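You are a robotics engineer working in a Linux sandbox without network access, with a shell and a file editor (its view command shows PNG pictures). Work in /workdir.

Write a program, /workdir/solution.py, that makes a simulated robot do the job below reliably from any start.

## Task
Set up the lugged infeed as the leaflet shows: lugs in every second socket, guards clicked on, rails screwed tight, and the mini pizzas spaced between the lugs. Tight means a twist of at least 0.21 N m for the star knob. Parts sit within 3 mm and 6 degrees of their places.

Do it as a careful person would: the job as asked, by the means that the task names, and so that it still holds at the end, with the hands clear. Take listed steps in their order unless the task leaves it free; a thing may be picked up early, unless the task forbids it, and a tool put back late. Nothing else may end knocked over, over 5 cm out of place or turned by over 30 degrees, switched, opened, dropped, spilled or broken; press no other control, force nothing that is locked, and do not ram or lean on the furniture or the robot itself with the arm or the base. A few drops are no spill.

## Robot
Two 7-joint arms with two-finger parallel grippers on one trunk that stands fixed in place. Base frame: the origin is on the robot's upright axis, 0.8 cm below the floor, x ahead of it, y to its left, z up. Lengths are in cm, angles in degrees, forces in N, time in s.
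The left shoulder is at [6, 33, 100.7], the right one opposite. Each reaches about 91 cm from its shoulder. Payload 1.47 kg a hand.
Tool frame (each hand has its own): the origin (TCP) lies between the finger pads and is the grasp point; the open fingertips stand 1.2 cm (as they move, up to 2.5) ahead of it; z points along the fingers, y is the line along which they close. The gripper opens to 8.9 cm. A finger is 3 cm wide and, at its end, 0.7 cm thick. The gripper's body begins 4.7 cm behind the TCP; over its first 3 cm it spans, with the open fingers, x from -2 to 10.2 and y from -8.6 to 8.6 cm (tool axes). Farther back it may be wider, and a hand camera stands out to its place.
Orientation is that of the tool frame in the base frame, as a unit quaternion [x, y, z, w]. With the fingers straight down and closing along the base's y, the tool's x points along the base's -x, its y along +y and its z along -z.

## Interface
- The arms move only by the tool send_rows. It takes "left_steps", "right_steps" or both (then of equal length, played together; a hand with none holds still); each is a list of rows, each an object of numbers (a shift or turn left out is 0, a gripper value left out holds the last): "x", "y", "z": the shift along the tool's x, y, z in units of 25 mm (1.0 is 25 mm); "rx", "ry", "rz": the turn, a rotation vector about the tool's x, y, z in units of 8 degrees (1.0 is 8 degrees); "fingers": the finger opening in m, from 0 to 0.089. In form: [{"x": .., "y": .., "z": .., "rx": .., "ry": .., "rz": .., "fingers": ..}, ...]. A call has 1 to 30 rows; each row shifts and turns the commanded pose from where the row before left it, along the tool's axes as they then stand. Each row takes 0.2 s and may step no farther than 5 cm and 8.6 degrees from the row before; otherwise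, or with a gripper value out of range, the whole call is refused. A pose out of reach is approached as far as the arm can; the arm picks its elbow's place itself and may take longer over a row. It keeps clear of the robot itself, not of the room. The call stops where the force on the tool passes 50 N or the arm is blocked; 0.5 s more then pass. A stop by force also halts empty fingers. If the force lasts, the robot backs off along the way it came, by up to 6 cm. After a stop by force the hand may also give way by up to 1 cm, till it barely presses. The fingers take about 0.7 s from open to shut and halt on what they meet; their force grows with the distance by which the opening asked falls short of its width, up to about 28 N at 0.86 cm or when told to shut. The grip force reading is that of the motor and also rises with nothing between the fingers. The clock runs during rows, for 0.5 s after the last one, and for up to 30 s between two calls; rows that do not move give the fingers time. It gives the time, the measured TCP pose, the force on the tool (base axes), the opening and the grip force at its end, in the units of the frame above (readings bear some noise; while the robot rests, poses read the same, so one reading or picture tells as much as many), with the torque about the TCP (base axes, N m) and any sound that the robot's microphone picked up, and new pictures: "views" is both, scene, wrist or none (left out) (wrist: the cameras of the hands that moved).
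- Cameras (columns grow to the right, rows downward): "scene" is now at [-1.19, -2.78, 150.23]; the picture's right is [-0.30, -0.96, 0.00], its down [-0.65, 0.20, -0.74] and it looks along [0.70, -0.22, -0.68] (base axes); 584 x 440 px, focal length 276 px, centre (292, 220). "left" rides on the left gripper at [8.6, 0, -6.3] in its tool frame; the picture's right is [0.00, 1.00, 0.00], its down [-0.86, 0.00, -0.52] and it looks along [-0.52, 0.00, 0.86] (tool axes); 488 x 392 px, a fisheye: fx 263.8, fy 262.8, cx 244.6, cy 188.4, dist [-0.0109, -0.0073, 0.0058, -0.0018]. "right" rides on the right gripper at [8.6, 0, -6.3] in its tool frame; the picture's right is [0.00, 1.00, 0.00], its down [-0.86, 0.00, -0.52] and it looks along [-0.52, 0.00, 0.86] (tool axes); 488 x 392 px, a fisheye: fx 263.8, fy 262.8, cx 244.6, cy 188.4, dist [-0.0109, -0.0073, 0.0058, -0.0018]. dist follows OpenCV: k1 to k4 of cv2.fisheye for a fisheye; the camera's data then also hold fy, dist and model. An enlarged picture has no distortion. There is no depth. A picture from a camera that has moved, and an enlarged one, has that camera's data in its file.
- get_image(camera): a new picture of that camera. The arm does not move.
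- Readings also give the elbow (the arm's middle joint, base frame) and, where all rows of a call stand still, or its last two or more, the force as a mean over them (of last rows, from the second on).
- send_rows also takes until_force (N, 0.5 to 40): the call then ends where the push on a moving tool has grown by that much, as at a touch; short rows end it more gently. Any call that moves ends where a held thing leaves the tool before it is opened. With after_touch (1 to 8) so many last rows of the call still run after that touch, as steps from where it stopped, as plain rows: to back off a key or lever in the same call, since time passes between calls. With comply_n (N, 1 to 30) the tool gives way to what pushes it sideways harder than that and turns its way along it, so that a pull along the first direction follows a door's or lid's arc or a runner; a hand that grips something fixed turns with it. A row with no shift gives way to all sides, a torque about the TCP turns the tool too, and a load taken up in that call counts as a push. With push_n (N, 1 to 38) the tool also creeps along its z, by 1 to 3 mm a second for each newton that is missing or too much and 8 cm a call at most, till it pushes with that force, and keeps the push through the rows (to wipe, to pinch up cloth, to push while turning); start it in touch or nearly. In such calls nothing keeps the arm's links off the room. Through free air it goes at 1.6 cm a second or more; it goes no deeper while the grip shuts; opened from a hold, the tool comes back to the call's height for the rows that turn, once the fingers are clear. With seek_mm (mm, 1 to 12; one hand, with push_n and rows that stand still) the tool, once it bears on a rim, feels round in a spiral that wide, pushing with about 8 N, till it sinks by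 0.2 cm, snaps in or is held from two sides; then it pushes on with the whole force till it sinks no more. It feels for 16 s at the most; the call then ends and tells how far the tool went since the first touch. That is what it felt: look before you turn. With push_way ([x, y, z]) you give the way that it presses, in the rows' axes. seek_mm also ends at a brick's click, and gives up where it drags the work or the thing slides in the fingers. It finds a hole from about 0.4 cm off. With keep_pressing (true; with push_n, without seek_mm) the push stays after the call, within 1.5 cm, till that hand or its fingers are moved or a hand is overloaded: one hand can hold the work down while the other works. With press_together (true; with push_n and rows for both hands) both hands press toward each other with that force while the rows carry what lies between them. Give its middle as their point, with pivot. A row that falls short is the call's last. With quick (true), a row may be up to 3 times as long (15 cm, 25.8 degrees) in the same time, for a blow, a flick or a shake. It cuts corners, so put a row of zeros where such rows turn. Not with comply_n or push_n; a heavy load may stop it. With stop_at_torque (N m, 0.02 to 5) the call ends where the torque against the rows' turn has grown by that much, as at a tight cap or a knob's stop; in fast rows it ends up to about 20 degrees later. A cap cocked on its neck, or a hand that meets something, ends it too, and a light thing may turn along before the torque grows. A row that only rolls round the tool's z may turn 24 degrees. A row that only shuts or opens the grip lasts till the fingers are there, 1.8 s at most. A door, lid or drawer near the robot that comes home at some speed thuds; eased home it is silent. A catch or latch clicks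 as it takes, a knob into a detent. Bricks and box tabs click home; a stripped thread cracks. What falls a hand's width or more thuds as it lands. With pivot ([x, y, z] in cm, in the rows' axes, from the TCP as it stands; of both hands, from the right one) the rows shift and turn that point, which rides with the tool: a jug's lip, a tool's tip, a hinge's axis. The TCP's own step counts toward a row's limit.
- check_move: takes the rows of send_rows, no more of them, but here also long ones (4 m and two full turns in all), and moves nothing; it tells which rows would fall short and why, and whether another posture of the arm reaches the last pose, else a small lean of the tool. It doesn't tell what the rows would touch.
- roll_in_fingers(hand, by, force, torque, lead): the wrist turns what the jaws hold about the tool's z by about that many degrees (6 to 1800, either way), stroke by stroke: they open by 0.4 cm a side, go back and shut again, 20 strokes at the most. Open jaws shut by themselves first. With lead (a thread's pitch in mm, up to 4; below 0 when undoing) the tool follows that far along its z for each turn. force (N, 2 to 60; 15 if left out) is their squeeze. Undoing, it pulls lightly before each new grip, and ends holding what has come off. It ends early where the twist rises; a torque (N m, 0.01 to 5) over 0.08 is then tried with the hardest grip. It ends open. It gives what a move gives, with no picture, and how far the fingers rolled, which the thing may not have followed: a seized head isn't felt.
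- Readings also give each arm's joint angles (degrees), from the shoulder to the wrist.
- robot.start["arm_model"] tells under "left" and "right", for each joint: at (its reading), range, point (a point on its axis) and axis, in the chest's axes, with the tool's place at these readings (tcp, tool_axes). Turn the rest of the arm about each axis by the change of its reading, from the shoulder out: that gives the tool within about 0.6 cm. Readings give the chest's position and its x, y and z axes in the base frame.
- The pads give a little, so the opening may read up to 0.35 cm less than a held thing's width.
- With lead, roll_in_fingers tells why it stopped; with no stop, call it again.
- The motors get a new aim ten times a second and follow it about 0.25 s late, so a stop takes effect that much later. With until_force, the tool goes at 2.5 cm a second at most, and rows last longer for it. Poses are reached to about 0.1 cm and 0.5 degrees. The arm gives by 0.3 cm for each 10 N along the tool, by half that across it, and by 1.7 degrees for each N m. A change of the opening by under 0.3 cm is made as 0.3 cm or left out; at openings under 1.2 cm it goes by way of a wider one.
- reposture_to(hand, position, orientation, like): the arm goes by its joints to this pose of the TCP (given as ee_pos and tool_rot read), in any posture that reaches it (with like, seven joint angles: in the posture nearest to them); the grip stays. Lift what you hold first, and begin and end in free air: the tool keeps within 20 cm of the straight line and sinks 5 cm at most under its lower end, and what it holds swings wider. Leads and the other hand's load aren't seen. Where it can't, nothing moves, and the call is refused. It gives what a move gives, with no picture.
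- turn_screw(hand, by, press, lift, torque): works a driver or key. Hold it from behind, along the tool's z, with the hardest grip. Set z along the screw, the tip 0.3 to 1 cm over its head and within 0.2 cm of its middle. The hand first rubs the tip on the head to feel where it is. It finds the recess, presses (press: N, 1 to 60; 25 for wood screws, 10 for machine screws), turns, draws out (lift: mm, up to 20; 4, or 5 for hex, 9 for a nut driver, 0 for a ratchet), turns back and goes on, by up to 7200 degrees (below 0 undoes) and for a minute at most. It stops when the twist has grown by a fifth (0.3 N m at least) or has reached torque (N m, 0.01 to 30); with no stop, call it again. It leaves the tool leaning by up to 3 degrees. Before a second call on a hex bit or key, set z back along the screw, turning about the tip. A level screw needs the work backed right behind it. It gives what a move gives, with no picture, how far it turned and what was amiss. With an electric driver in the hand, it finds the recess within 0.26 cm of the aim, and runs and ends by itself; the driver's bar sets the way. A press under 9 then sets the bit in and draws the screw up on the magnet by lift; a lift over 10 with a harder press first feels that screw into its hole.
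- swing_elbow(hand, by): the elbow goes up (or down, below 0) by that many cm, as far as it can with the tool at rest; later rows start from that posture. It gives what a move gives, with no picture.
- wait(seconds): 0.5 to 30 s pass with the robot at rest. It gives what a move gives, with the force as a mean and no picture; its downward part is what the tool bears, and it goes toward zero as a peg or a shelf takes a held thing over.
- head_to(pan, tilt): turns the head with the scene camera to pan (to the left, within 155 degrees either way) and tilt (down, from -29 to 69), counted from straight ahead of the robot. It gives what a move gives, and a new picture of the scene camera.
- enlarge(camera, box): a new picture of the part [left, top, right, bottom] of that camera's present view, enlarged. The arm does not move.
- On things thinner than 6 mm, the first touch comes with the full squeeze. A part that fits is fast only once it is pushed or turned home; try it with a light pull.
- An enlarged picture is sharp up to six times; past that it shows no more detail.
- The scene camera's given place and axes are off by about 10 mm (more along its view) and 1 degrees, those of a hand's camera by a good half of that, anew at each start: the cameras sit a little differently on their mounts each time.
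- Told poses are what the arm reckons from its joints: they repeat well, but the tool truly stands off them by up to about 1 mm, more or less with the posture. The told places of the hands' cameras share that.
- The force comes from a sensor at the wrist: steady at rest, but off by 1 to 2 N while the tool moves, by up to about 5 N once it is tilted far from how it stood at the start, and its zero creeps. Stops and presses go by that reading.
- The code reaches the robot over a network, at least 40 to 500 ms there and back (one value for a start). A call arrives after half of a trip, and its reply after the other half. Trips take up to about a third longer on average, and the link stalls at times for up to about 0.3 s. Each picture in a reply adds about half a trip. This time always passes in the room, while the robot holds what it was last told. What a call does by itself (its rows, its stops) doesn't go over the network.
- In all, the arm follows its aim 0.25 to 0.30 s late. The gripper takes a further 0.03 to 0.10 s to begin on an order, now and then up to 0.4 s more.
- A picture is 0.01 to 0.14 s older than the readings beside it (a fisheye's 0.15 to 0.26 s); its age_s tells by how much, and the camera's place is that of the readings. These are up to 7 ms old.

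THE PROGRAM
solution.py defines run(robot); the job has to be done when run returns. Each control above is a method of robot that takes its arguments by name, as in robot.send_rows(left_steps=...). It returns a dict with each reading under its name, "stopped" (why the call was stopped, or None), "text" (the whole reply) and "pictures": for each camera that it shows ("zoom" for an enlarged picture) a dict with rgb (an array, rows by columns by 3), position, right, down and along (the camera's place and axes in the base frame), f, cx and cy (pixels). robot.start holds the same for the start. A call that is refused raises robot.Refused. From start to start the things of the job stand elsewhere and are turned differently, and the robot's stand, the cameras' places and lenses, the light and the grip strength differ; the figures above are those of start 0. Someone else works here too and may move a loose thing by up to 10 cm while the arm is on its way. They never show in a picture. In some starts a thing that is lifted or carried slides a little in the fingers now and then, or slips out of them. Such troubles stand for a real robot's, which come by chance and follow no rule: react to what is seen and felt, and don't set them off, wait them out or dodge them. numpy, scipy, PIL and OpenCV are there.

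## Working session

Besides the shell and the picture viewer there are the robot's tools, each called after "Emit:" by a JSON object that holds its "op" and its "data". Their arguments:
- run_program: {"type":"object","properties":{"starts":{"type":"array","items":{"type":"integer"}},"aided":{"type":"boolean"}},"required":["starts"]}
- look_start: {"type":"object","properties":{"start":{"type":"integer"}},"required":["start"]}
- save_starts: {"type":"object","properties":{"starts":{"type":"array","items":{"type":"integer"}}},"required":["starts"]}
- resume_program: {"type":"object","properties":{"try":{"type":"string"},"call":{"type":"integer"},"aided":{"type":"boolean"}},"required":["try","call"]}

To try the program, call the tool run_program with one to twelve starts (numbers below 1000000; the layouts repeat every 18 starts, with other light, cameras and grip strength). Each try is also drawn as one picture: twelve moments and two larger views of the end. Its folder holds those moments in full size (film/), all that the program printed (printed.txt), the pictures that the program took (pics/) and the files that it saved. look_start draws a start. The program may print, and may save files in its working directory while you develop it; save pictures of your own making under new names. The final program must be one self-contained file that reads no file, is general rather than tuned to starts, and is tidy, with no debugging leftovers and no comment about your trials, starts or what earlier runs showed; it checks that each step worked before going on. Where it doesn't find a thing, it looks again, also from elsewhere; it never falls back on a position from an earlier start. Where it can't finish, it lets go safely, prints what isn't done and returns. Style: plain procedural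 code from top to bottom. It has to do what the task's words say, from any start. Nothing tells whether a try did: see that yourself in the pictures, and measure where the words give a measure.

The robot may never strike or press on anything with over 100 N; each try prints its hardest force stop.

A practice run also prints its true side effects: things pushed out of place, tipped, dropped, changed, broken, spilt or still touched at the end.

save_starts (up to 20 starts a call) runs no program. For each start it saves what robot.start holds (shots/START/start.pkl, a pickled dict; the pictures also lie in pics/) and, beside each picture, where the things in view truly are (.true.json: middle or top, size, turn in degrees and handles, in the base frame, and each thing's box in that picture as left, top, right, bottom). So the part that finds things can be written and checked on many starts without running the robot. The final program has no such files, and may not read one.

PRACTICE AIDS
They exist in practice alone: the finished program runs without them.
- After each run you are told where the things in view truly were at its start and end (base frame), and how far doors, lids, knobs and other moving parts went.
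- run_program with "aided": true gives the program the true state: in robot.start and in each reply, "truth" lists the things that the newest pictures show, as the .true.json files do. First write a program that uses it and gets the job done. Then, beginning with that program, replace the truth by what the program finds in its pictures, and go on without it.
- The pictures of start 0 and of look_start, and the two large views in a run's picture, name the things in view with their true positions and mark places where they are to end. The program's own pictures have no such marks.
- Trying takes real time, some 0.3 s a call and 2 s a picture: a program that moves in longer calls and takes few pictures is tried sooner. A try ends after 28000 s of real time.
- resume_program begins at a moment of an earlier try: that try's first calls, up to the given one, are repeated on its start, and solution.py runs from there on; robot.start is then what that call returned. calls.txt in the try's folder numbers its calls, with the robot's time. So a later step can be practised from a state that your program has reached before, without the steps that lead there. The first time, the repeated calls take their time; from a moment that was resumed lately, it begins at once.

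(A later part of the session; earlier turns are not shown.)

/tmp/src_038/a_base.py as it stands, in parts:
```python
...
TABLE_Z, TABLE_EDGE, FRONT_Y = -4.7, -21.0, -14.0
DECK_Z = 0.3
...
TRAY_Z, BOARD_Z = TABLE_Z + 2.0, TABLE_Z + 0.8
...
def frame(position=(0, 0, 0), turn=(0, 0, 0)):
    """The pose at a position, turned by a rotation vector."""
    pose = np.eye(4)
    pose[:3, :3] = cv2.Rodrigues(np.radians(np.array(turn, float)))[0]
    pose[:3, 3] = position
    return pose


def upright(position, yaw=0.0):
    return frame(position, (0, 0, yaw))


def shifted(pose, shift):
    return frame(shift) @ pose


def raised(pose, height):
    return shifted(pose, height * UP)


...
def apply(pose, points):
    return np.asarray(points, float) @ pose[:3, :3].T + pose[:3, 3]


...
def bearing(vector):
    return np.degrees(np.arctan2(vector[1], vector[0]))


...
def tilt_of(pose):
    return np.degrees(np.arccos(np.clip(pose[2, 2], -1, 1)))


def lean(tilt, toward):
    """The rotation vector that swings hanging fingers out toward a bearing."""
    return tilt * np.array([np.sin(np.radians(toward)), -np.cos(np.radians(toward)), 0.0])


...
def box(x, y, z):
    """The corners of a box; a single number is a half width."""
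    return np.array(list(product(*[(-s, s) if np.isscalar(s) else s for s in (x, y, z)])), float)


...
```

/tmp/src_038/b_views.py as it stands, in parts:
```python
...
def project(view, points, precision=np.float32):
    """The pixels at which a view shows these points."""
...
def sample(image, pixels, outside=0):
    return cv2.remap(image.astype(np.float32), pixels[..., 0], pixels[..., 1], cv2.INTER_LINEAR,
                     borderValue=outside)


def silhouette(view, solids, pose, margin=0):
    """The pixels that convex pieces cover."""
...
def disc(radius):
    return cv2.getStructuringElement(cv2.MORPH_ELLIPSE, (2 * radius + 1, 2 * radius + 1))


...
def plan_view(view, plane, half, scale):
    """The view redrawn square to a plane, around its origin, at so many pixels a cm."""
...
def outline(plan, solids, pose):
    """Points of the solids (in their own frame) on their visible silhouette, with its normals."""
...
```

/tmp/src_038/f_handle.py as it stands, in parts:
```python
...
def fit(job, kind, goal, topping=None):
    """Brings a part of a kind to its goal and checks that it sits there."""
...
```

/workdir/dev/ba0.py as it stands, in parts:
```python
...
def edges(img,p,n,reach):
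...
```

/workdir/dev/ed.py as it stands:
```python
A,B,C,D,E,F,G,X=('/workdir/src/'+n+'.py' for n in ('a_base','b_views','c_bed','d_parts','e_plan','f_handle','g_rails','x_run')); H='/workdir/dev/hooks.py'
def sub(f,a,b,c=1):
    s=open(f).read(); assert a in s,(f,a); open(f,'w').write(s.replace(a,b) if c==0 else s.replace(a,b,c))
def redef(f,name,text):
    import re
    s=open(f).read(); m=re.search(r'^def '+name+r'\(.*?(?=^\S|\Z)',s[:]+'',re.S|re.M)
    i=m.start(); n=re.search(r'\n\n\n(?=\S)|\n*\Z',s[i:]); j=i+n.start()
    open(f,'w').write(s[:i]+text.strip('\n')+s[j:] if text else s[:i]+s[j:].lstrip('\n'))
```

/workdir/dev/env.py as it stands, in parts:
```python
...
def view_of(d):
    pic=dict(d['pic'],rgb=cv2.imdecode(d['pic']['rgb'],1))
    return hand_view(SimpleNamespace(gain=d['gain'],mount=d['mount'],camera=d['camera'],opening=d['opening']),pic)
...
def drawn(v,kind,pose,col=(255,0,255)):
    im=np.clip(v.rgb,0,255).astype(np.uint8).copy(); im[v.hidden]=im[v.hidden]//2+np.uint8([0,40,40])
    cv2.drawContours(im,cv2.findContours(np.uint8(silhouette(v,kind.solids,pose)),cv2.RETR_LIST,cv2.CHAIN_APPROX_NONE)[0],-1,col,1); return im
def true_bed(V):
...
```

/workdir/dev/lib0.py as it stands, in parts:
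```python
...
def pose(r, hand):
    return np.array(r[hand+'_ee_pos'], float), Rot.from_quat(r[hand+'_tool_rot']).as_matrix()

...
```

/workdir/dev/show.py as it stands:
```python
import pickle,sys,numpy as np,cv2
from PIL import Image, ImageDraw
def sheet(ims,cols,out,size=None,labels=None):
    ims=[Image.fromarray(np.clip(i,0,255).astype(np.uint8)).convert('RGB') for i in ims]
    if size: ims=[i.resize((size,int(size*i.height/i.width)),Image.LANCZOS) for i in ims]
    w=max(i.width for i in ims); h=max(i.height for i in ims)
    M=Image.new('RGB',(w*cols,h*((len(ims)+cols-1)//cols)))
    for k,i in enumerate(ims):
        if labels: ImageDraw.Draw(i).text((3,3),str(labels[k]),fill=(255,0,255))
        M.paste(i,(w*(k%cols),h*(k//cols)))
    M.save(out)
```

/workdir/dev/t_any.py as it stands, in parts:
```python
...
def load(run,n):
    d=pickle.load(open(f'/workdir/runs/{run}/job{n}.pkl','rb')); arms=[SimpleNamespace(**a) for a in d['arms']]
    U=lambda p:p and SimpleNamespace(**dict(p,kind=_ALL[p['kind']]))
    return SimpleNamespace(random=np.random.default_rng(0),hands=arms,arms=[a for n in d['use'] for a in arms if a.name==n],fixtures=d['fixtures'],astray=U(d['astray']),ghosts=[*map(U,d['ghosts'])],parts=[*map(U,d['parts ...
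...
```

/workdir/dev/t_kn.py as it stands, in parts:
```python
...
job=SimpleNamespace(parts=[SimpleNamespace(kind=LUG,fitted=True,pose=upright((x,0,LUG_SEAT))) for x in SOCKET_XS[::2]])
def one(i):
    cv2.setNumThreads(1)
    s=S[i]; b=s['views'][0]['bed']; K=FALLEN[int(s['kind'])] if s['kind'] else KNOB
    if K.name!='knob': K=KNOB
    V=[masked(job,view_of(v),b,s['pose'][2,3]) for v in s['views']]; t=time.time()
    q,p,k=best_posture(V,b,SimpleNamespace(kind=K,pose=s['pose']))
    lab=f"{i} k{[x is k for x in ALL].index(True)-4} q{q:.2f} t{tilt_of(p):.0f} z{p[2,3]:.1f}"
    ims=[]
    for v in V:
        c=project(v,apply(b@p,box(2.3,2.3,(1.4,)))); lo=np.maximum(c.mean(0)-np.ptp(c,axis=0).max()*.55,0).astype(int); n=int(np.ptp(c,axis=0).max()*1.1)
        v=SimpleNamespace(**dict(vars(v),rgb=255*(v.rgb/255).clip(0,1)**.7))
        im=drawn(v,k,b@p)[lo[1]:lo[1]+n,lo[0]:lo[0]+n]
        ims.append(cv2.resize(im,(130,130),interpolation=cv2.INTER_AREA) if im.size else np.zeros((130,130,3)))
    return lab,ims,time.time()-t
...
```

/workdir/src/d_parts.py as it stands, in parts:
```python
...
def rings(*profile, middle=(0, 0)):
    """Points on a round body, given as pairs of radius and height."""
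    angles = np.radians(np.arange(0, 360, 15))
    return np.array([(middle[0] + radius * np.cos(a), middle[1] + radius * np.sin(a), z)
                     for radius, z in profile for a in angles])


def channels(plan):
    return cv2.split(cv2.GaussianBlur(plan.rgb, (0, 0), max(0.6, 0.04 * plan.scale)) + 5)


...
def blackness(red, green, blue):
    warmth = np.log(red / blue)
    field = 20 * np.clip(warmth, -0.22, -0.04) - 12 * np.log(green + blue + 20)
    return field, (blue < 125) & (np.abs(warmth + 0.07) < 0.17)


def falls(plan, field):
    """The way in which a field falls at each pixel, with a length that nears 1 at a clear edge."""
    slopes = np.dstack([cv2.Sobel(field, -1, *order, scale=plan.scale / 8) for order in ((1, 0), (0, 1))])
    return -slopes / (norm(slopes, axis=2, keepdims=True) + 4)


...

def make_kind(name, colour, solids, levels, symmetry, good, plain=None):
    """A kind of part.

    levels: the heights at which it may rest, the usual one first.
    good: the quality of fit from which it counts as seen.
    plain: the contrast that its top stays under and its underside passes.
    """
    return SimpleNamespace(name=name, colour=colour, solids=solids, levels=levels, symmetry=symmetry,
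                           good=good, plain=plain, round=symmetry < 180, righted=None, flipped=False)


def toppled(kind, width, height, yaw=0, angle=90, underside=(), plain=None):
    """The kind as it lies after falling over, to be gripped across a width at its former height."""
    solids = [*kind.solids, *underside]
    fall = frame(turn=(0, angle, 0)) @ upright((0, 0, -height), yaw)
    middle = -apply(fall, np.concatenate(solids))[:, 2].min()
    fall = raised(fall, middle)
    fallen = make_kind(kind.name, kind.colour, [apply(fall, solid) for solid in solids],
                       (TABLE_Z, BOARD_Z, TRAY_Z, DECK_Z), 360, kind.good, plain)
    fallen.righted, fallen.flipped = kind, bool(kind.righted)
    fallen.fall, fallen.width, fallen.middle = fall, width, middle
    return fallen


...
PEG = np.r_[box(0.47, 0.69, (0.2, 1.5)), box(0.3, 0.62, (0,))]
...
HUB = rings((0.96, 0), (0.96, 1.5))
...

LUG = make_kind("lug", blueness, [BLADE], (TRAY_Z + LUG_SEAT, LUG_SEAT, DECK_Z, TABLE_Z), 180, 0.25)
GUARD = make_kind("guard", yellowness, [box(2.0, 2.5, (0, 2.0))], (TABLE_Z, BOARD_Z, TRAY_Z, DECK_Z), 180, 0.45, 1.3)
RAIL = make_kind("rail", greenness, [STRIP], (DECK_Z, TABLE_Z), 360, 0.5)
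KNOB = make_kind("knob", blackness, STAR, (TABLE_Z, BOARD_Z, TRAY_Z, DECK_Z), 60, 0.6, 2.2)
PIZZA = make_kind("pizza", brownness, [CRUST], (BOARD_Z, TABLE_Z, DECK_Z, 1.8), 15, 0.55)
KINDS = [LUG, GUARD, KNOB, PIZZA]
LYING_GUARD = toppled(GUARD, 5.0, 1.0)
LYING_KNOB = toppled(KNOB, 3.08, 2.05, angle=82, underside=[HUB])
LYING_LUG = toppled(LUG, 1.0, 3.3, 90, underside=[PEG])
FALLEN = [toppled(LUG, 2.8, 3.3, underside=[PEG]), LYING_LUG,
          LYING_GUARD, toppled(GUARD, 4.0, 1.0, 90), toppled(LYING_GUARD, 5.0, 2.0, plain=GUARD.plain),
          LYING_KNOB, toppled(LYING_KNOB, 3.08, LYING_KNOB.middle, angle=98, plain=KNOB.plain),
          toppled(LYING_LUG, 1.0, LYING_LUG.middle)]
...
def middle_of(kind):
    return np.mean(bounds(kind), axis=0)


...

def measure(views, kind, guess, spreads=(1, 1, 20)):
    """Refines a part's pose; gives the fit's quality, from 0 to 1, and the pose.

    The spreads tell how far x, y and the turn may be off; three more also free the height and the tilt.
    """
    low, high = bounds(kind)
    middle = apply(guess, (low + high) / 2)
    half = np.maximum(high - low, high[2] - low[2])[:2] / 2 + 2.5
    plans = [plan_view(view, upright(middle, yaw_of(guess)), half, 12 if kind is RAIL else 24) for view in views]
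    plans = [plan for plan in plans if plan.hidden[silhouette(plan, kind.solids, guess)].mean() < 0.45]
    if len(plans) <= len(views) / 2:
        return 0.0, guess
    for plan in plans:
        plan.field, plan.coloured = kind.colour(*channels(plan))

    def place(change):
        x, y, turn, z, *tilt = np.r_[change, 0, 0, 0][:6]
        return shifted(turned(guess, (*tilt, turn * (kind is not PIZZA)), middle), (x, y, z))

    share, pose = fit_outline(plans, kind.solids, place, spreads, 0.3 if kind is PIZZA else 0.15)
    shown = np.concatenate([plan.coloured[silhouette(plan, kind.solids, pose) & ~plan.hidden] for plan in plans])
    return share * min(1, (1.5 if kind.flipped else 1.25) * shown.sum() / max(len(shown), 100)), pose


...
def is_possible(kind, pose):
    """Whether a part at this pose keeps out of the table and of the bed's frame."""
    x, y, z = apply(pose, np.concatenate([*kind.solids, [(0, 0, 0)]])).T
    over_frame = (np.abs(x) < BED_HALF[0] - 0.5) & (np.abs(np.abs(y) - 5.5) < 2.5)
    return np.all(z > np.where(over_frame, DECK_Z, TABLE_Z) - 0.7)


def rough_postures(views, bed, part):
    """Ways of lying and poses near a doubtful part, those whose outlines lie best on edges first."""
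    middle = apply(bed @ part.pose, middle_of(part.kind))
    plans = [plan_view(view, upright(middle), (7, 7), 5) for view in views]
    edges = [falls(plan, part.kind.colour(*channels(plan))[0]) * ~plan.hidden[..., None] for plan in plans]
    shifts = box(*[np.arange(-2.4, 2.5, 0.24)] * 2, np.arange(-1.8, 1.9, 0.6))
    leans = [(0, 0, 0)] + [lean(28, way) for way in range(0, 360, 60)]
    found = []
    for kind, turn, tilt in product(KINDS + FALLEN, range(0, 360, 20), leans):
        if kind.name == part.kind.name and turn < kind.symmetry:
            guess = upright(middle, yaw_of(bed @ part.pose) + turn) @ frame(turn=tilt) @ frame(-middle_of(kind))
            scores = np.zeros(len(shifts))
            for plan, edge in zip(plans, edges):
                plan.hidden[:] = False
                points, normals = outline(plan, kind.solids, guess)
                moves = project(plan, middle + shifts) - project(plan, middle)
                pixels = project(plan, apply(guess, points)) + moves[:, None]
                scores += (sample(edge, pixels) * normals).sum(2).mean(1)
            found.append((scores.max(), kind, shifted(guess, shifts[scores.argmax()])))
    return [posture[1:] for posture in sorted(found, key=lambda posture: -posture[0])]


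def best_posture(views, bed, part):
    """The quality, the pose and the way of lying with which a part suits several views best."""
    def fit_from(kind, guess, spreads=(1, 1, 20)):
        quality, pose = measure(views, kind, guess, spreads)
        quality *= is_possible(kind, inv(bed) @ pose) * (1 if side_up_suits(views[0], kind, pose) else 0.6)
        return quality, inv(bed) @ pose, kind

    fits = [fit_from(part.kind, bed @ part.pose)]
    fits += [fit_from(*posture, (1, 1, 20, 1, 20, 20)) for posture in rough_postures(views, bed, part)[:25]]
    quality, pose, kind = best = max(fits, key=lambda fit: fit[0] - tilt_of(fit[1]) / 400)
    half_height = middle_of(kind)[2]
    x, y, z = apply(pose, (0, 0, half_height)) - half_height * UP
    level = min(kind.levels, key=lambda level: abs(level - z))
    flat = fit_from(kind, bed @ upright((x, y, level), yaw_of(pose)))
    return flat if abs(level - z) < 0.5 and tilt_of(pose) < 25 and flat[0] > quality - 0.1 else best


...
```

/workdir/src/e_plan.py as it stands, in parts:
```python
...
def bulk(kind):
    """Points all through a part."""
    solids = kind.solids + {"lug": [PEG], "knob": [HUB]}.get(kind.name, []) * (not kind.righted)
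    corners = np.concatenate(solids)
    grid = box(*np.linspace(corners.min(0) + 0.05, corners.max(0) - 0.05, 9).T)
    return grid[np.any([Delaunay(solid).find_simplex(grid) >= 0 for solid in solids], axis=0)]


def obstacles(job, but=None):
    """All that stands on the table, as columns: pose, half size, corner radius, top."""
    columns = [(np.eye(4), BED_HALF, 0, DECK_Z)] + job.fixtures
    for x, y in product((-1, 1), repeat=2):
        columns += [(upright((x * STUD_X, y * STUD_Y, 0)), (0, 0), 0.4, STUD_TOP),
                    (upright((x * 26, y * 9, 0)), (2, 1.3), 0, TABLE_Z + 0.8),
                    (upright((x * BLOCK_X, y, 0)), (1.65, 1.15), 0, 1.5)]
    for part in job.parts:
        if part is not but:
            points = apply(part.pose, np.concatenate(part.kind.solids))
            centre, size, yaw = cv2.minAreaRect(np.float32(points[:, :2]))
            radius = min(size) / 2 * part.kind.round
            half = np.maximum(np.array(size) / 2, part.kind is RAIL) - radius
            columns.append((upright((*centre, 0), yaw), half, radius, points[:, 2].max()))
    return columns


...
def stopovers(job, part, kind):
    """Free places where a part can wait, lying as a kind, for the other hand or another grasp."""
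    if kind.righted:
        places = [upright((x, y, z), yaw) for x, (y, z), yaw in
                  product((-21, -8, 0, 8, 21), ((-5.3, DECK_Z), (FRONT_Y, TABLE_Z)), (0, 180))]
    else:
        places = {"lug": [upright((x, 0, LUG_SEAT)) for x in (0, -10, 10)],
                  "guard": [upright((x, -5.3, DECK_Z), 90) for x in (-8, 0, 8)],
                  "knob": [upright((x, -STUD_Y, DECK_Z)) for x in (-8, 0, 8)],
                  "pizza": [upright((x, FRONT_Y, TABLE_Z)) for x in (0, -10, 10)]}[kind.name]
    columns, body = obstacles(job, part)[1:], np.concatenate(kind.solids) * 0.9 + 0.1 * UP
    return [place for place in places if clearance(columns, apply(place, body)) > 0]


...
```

View /workdir/dev/o.png

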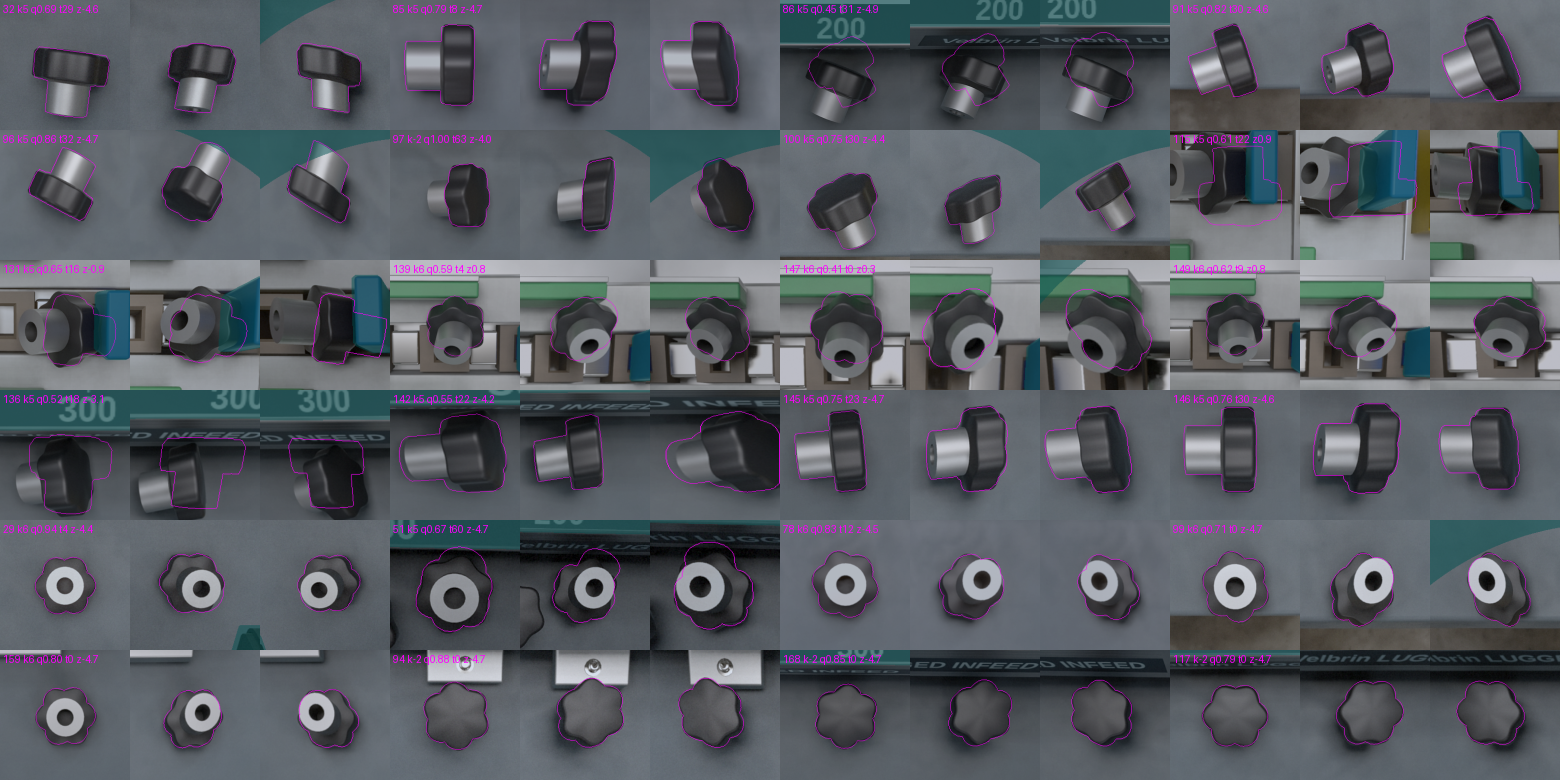

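```bash
cd /workdir && grep -n "\.solids" src/*.py | cut -c1-170; cat > /tmp/e.py <<'P'
exec(open('/workdir/dev/ed.py').read())
redef(D,'make_kind','''
def make_kind(name, colour, solids, levels, symmetry, good, plain=None, stem=()):
    """A kind of part.

    solids: the convex pieces by whose outline it is known; stem: a further piece below them.
    levels: the heights at which it may rest, the usual one first.
    good: the quality of fit from which it counts as seen.
    plain: the contrast that its top stays under and its underside passes.
    """
    return SimpleNamespace(name=name, colour=colour, solids=solids, body=[*solids, *stem], levels=levels,
                           symmetry=symmetry, good=good, plain=plain, round=symmetry < 180,
                           righted=None, flipped=False)
''')
redef(D,'toppled','''
def toppled(kind, width, height, yaw=0, angle=90, plain=None):
    """The kind as it lies after falling over, to be gripped across a width at its former height."""
    fall = frame(turn=(0, angle, 0)) @ upright((0, 0, -height), yaw)
    middle = -apply(fall, np.concatenate(kind.body))[:, 2].min()
    fall = raised(fall, middle)
    body = [apply(fall, solid) for solid in kind.body]
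    fallen = make_kind(kind.name, kind.colour, body[:-1] if kind.name == "knob" else body,
                       LEVELS, 360, kind.good, plain)
    fallen.righted, fallen.flipped, fallen.body = kind, bool(kind.righted), body
    fallen.fall, fallen.width, fallen.middle = fall, width, middle
    return fallen
''')
s=open(D).read()
s=s.replace(', underside=[PEG]','').replace(', underside=[HUB]','').replace('(TABLE_Z, BOARD_Z, TRAY_Z, DECK_Z)','LEVELS')
s=s.replace('''
LUG = make_kind''','''
LEVELS = (TABLE_Z, BOARD_Z, TRAY_Z, DECK_Z)
LUG = make_kind''').replace('180, 0.25)','180, 0.25, stem=[PEG])').replace('60, 0.6, 2.2)','60, 0.6, 2.2, [HUB])')
open(D,'w').write(s)
sub(D,'np.concatenate([*kind.solids, [(0, 0, 0)]])','np.concatenate(kind.body)')
sub(E,'''    solids = kind.solids + {"lug": [PEG], "knob": [HUB]}.get(kind.name, []) * (not kind.righted)
    corners = np.concatenate(solids)''','''    corners = np.concatenate(kind.body)''')
sub(E,'for solid in solids], axis=0)]','for solid in kind.body], axis=0)]')
sub(E,'apply(part.pose, np.concatenate(part.kind.solids))','apply(part.pose, np.concatenate(part.kind.body))')
sub(E,'np.concatenate(kind.solids) * 0.9','np.concatenate(kind.body) * 0.9')
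sub(D,'''def measure(''','''def hub_shows(view, kind, pose):
    """How well a knob's shiny hub is set off from what lies around it, lighter or darker, from 0 to 1."""
    plan = plan_view(view, upright(pose[:3, 3]), (5, 5), 10)
    points, normals = outline(plan, kind.body[-1:], pose)
    edge = falls(plan, 12 * np.log(sum(channels(plan))))
    if len(points) < 6:
        return 0.0
    return np.abs((sample(edge, project(plan, apply(pose, points))[None]) * normals).sum(2)).mean()


def measure(''')
sub(D,'''        return quality, inv(bed) @ pose, kind
''','''        if kind.name == "knob" and kind.righted:
            h = np.mean([hub_shows(view, kind, pose) for view in views])
            DBG.append((round(quality,2),round(float(h),2)))
            quality *= min(1, 0.4 + h)
        return quality * (tilt_of(pose) < 50), inv(bed) @ pose, kind
''')
P
python3 /tmp/e.py; sed -i 's/^def one(i):/DBG=[]\ndef one(i):\n    DBG.clear()/; s/^    ims=\[\]/    ims=[]; DBG and print(lab,sorted(set((float(a),b) for a,b in DBG))[::-1][:7])/' dev/t_kn.py;  OMP_NUM_THREADS=1 python3 dev/t_kn.py
```

```text
src/d_parts.py:73:    solids = [*kind.solids, *underside]
src/d_parts.py:112:    points = np.concatenate(kind.solids)
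src/d_parts.py:137:    plans = [plan for plan in plans if plan.hidden[silhouette(plan, kind.solids, guess)].mean() < 0.45]
src/d_parts.py:147:    share, pose = fit_outline(plans, kind.solids, place, spreads, 0.3 if kind is PIZZA else 0.15)
src/d_parts.py:148:    shown = np.concatenate([plan.coloured[silhouette(plan, kind.solids, pose) & ~plan.hidden] for plan in plans])
src/d_parts.py:182:            hidden |= silhouette(view, part.kind.solids, bed @ part.pose, 1)
src/d_parts.py:285:    x, y, z = apply(pose, np.concatenate([*kind.solids, [(0, 0, 0)]])).T
src/d_parts.py:304:                points, normals = outline(plan, kind.solids, guess)
src/e_plan.py:48:    solids = kind.solids + {"lug": [PEG], "knob": [HUB]}.get(kind.name, []) * (not kind.righted)
src/e_plan.py:63:            points = apply(part.pose, np.concatenate(part.kind.solids))
src/e_plan.py:139:    columns, body = obstacles(job, part)[1:], np.concatenate(kind.solids) * 0.9 + 0.1 * UP
32 k5 q0.89 t30 z-4.6 | 85 k5 q0.83 t8 z-4.7 | 86 k5 q0.49 t33 z-4.4 | 91 k5 q0.87 t31 z-4.6 | 96 k5 q0.72 t22 z-4.9 | 97 k5 q0.93 t19 z-4.6 | 100 k5 q0.87 t31 z-4.4 | 115 k5 q0.60 t28 z0.0 | 131 k5 q0.48 t5 z-0.8 | 139 k5 q0.52 t14 z0.9 | 147 k5 q0.41 t6 z1.4 | 149 k6 q0.61 t29 z1.0 | 136 k5 q0.85 t33 z-4.5 | 142 k5 q0.42 t15 z-5.4 | 145 k5 q0.86 t28 z-4.7 | 146 k5 q0.84 t23 z-4.7 | 29 k6 q0.85 t0 z-4.7 | 51 k5 q0.42 t31 z-4.6 | 78 k6 q0.75 t0 z-4.7 | 99 k6 q0.77 t0 z-4.7 | 159 k6 q0.83 t0 z-4.7 | 94 k-2 q0.88 t0 z-4.7 | 168 k-2 q0.85 t0 z-4.7 | 117 k-2 q0.79 t0 z-4.7 16.441538830598194
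```

View /workdir/dev/o.png

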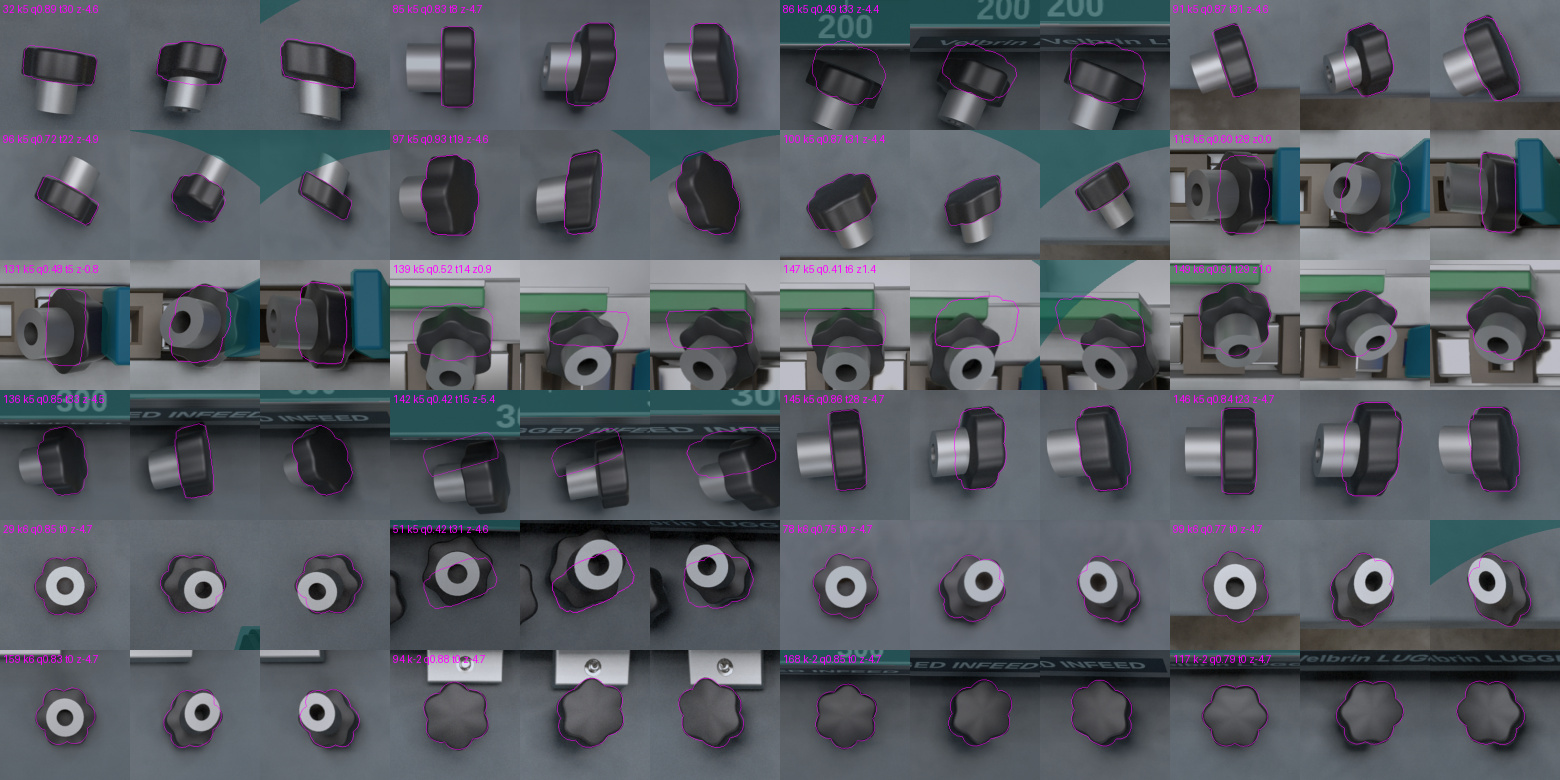

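```bash
cd /workdir && cat > /tmp/t.py <<'P'
exec(open('/workdir/dev/env.py').read())
S=pickle.load(open('dev/knobs.pkl','rb')); ims=[]
for i in (86,142,51,139,115):
    s=S[i]; b=s['views'][0]['bed']
    for d in s['views'][:2]:
        p=plan_view(view_of(d),raised(b@upright(s['pose'][:3,3]),1.4),(4,4),20); r,g,bl=channels(p)
        f,c=blackness(r,g,bl)
        ims+=[255*(p.rgb/255)**.7,128+np.log(r/bl)*500,(f+62)*14,c*255.]
sheet(ims,8,'dev/o.png')
P
python3 /tmp/t.py
```

```text
(no output)
```

View /workdir/dev/o.png

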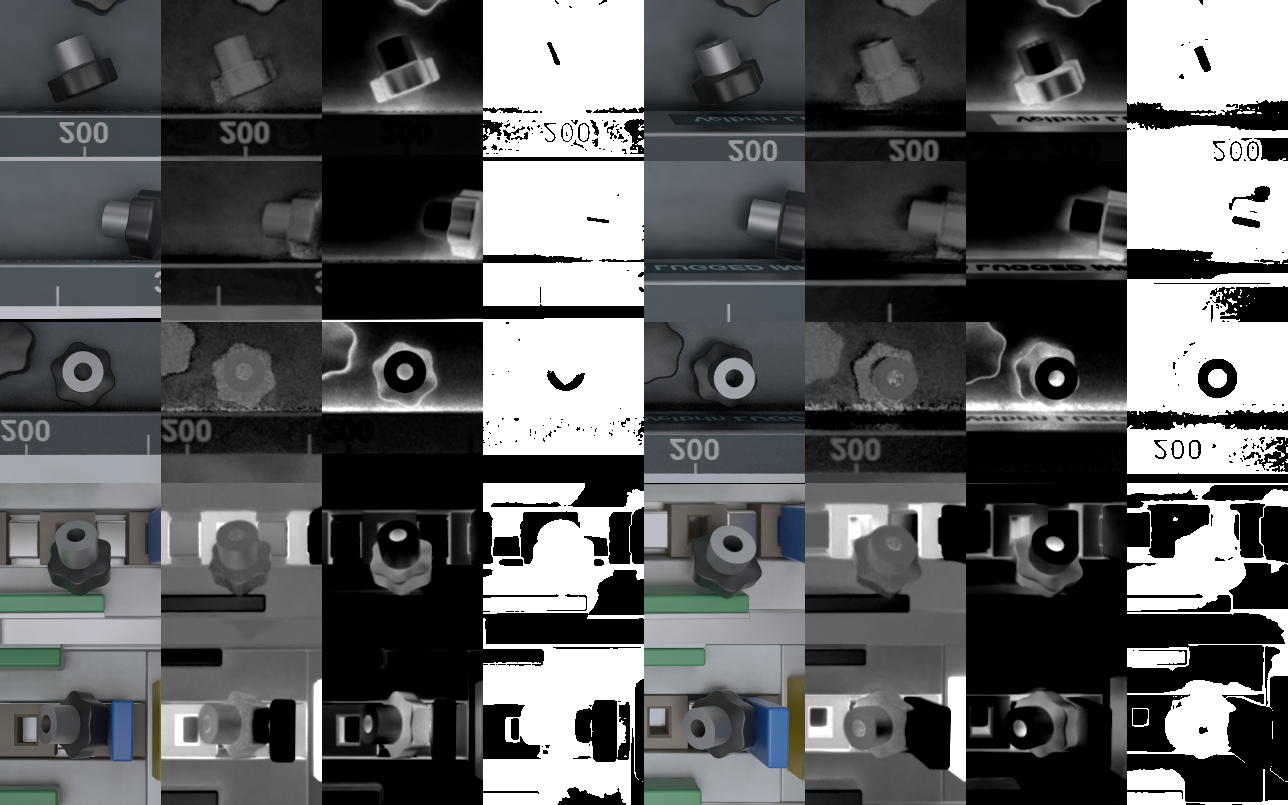

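```bash
cd /workdir && cat > /tmp/e.py <<'P'
exec(open('/workdir/dev/ed.py').read())
redef(D,'hub_shows','')
redef(D,'rough_postures','''
def edge_plan(view, kind, middle):
    """A plan that tells, for each of twelve ways, how clearly a kind's field falls so near each pixel."""
    plan = plan_view(view, upright(middle), (10, 10), 12)
    falling = falls(plan, kind.colour(*channels(plan))[0]) @ rings((1, 0))[::2, :2].T
    plan.edges = cv2.dilate(np.float32(np.maximum(falling, 0) ** 3 * ~plan.hidden[..., None]), disc(1))
    plan.hidden[:] = False
    return plan


def outline_scores(plans, solids, pose, shifts, sides=(0,)):
    """How well the outline of solids lies on edges, at each shift of a pose; side 180 is a rising field."""
    scores = np.zeros(len(shifts))
    for plan in plans:
        points, normals = outline(plan, solids, pose)
        pixels = np.clip(project(plan, apply(pose, points)).round().astype(int) - 45, 0, len(plan.edges) - 91)
        ways = np.round((bearing(normals.T)[:, None] + sides) / 30).astype(int) % 12
        total = sum((plan.edges[row:row + 91, column:column + 91, way] for (column, row), pair
                     in zip(pixels, ways) for way in pair), np.zeros((91, 91), np.float32))
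        moves = project(plan, pose[:3, 3] + shifts) - project(plan, pose[:3, 3]) + 45
        scores += sample(total, moves[None])[0] / max(len(points), 1) / len(plans)
    return scores


def hub_factor(plans, kind, pose, shifts):
    """Up to 1 where the shiny hub of a fallen knob is set off from what lies around it."""
    if kind.name != "knob" or not kind.righted:
        return np.ones(len(shifts))
    return np.minimum(1, 0.4 + 1.2 * outline_scores(plans, kind.body[-1:], pose, shifts, (0, 180)))


def rough_poses(plans, kind, centre):
    """Poses of a kind around a centre, those whose outlines lie best on the plans' edges first."""
    shifts = box(*[np.arange(-2.4, 2.5, 0.12)] * 2, np.arange(-1.8, 1.9, 0.3))
    leans = [(0, 0, 0)] + [lean(tilt, way + 2 * tilt) for tilt in (15, 30) for way in range(0, 360, 60)]
    found = []
    for turn, tilt in product(range(0, kind.symmetry, 15), leans):
        guess = centre @ upright((0, 0, 0), turn) @ frame(turn=tilt) @ frame(-middle_of(kind))
        scores = outline_scores(plans, kind.solids, guess, shifts) * hub_factor(plans, kind, guess, shifts)
        found.append((scores.max(), shifted(guess, shifts[scores.argmax()])))
    return [pose for _, pose in sorted(found, key=lambda fit: -fit[0])]
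''')
s=open(D).read(); i=s.index("        if kind.name == \"knob\" and kind.righted:\n            h ="); j=s.index("    quality, pose, kind = best = max(fits")
s=s[:i]+'''        DBG.append((round(quality,2),round(float(hub_factor(plans, kind, pose, np.zeros((1, 3)))[0]),2)))
        quality *= hub_factor(plans, kind, pose, np.zeros((1, 3)))[0] * (tilt_of(pose) < 50)
        return quality, inv(bed) @ pose, kind

    centre = bed @ part.pose @ frame(middle_of(part.kind))
    plans = [edge_plan(view, part.kind, centre[:3, 3]) for view in views]
    fits = [fit_from(part.kind, bed @ part.pose)]
    fits += [fit_from(kind, guess, (1, 1, 20, 1, 20, 20)) for kind in KINDS + FALLEN
             if kind.name == part.kind.name for guess in rough_poses(plans, kind, centre)[:6]]
'''+s[j:]
open(D,'w').write(s)
P
python3 /tmp/e.py; sed -i 's/DBG and print(lab,sorted(set((float(a),b) for a,b in DBG))\[::-1\]\[:7\])/lab+=" "+str(max(((float(a),b) for a,b in DBG),key=lambda x:x[0]*x[1]))/' dev/t_kn.py; sed -i 's/silhouette(v,kind.solids,pose)/silhouette(v,kind.body,pose)/' dev/env.py;  OMP_NUM_THREADS=1 python3 dev/t_kn.py
```

```text
32 k5 q0.88 t29 z-4.6 (0.88, 1.0) | 85 k5 q0.87 t10 z-4.8 (0.87, 1.0) | 86 k5 q0.83 t32 z-4.5 (0.83, 1.0) | 91 k5 q0.91 t32 z-4.6 (0.91, 1.0) | 96 k5 q0.71 t23 z-4.9 (0.92, 1.0) | 97 k5 q0.80 t19 z-4.6 (0.99, 1.0) | 100 k5 q0.86 t32 z-4.4 (0.97, 1.0) | 115 k5 q0.52 t40 z-0.1 (0.52, 1.0) | 131 k5 q0.47 t27 z-1.3 (0.52, 0.9) | 139 k6 q0.66 t33 z1.0 (0.67, 1.0) | 147 k6 q0.55 t34 z1.0 (0.55, 1.0) | 149 k6 q0.66 t29 z1.0 (0.66, 1.0) | 136 k5 q0.78 t32 z-4.5 (0.92, 1.0) | 142 k5 q0.46 t21 z-3.2 (0.53, 0.87) | 145 k5 q0.88 t27 z-4.7 (0.88, 1.0) | 146 k5 q0.88 t30 z-4.7 (0.88, 1.0) | 29 k6 q0.94 t3 z-4.4 (0.94, 1.0) | 51 k6 q0.63 t0 z-4.7 (0.71, 1.0) | 78 k6 q0.75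 t0 z-4.7 (0.83, 0.94) | 99 k6 q0.76 t0 z-4.7 (0.79, 1.0) | 159 k6 q0.81 t0 z-4.7 (0.91, 1.0) | 94 k-2 q0.88 t0 z-4.7 (0.94, 1.0) | 168 k-2 q0.85 t0 z-4.7 (0.86, 1.0) | 117 k-2 q0.79 t0 z-4.7 (0.84, 1.0) 11.722877850135168
```

View /workdir/dev/o.png

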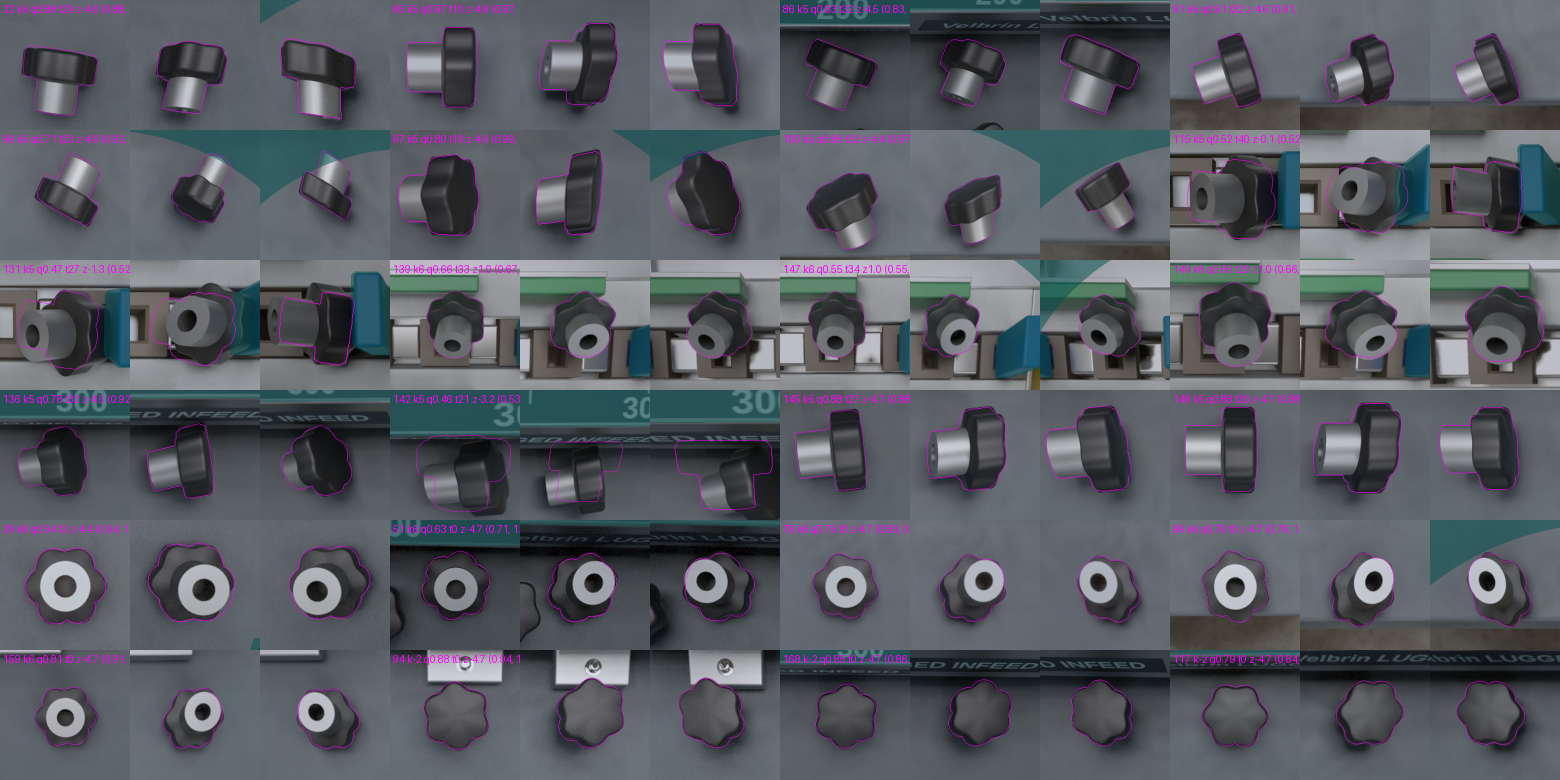

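```bash
cd /workdir && for f in runs/0[23]*/log.txt; do grep -A14 "> pick.*knob#5" $f | grep close_on | sed 's/.* w\([0-9.]*\) g.*/\1/' | tr '\n' ' '; done; echo; cat > /tmp/e.py <<'P'
exec(open('/workdir/dev/ed.py').read())
sub(D,'''        plan.field, plan.coloured = kind.colour(*channels(plan))
''','''        plan.field, plan.coloured = kind.colour(*channels(plan))
        if has_bare_hub(kind):
            plan.hidden |= silhouette(plan, kind.body[-1:], guess)
''')
sub(D,'''def measure(''','''def has_bare_hub(kind):
    return kind.name == "knob" and kind is not KNOB


def measure(''')
sub(D,'''    if kind.name != "knob" or not kind.righted:''','''    if not has_bare_hub(kind):''')
sub(D,'for tilt in (15, 30) for','for tilt in (15, 30, 45) for')
sub(D,'toppled(KNOB, 3.08, 2.05, angle=82)','toppled(KNOB, 3.3, 2.05, 30, 80)')
sub(D,'toppled(LYING_KNOB, 3.08, LYING_KNOB.middle, angle=98','toppled(LYING_KNOB, 3.3, LYING_KNOB.middle, angle=100')
P
python3 /tmp/e.py;  OMP_NUM_THREADS=1 python3 dev/t_kn.py
```

```text
3.07 3.12 3.1 3.1 3.08 3.08 3.19 3.12 3.13 3.13 3.12 3.08 3.2 3.36 3.29 3.4 2.71 3.13 3.15 3.08 3.08 3.08 3.08 3.13 
32 k5 q0.94 t6 z-4.7 (0.94, 1.0) | 85 k5 q0.91 t28 z-4.4 (0.91, 1.0) | 86 k5 q0.86 t11 z-4.7 (0.86, 1.0) | 91 k5 q0.95 t11 z-4.7 (0.95, 1.0) | 96 k5 q0.73 t11 z-4.8 (0.92, 1.0) | 97 k5 q0.80 t31 z-4.4 (1.0, 1.0) | 100 k5 q0.87 t13 z-4.5 (0.98, 1.0) | 115 k6 q0.35 t0 z0.3 (0.43, 0.86) | 131 k5 q0.25 t0 z0.3 (0.35, 1.0) | 139 k6 q0.75 t34 z1.0 (0.77, 1.0) | 147 k6 q0.56 t34 z1.0 (0.56, 1.0) | 149 k6 q0.75 t31 z1.0 (0.75, 1.0) | 136 k5 q0.77 t13 z-4.5 (0.93, 1.0) | 142 k5 q0.42 t0 z-4.7 (0.68, 0.61) | 145 k5 q0.94 t12 z-4.7 (0.95, 1.0) | 146 k5 q0.93 t11 z-4.7 (0.94, 1.0) | 29 k6 q0.99 t2 z-4.4 (0.99, 1.0) | 51 k6 q0.65 t0 z-4.7 (0.73, 1.0) | 78 k6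 q0.82 t0 z-4.7 (0.88, 0.94) | 99 k6 q0.82 t0 z-4.7 (0.84, 1.0) | 159 k6 q0.97 t3 z-4.4 (0.97, 1.0) | 94 k-2 q0.88 t0 z-4.7 (0.94, 1.0) | 168 k-2 q0.85 t0 z-4.7 (0.86, 1.0) | 117 k-2 q0.79 t0 z-4.7 (0.84, 1.0) 16.004826545715332
```

```bash
cd /workdir && cat > /tmp/e.py <<'P'
exec(open('/workdir/dev/ed.py').read())
sub(D,'toppled(KNOB, 3.3, 2.05, 30, 80)','toppled(KNOB, 3.08, 2.05, angle=82)')
sub(D,'toppled(LYING_KNOB, 3.3, LYING_KNOB.middle, angle=100','toppled(LYING_KNOB, 3.08, LYING_KNOB.middle, angle=98')
P
python3 /tmp/e.py; OMP_NUM_THREADS=1 timeout 570 python3 dev/t_kn.py "[8,13,15,30,31,38,41,44,48,49,56,57,58,61,63,70,72,74,79,84,88,89,107,122,125,128,133,148,154,160,164,165,169,171,172,173,134,135,137,47]"
```

```text
8 k5 q0.24 t22 z-4.4 (0.3, 1.0) | 13 k-2 q0.82 t0 z-4.7 (0.89, 1.0) | 15 k5 q0.27 t13 z-0.1 (0.45, 0.59) | 30 k-2 q0.31 t21 z-4.5 (0.31, 1.0) | 31 k6 q0.22 t27 z-2.8 (0.46, 1.0) | 38 k5 q0.24 t0 z-4.7 (0.51, 0.48) | 41 k5 q0.41 t10 z-0.8 (0.42, 1.0) | 44 k5 q0.50 t33 z-0.2 (0.53, 0.94) | 48 k-2 q0.12 t0 z-4.7 (0.15, 1.0) | 49 k5 q0.00 t0 z-4.7 (0.29, 1.0) | 56 k-2 q0.15 t29 z-4.7 (0.48, 1.0) | 57 k5 q0.00 t0 z-4.7 (0.26, 1.0) | 58 k5 q0.50 t19 z-1.3 (0.5, 1.0) | 61 k-2 q0.11 t0 z-4.7 (0.14, 1.0) | 63 k5 q0.00 t0 z-4.7 (0.19, 1.0) | 70 k-2 q0.13 t0 z-4.7 (0.44, 1.0) | 72 k5 q0.50 t17 z-0.6 (0.59, 0.85) | 74 k6 q0.24 t0 z0.3 (0.33, 0.78) | 79 k5 q0.18 t29 z-5.1 (0.3, 1.0) | 84 k6 q0.00 t0 z-4.7 (0.0, 0.5) | 88 k5 q0.57 t18 z-0.2 (0.62, 0.92) | 89 k5 q0.22 t0 z-4.7 (0.43, 0.51) | 107 k5 q0.22 t0 z0.3 (0.36, 0.66) | 122 k-2 q0.25 t0 z-4.7 (0.33, 1.0) | 125 k-2 q0.20 t0 z-4.7 (0.25, 1.0) | 128 k-2 q0.15 t0 z-3.9 (0.22, 1.0) | 133 k6 q0.01 t0 z0.3 (0.02, 1.0) | 148 k5 q0.17 t0 z-4.7 (0.29, 1.0) | 154 k-2 q0.21 t0 z-4.7 (0.26, 1.0) | 160 k5 q0.43 t18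 z-0.6 (0.53, 0.8) | 164 k6 q0.21 t0 z0.3 (0.26, 0.81) | 165 k6 q0.17 t0 z0.3 (0.29, 0.72) | 169 k5 q0.39 t21 z-0.1 (0.45, 0.85) | 171 k5 q0.23 t0 z0.3 (0.5, 0.59) | 172 k5 q0.15 t7 z-1.3 (0.18, 0.85) | 173 k6 q0.28 t31 z0.1 (0.34, 0.9) | 134 k5 q0.38 t20 z-0.9 (0.4, 0.94) | 135 k5 q0.53 t5 z-0.3 (0.71, 0.75) | 137 k5 q0.29 t17 z-0.8 (0.37, 0.8) | 47 k5 q0.65 t13 z-0.4 (0.72, 0.89) 17.1165791451931
```

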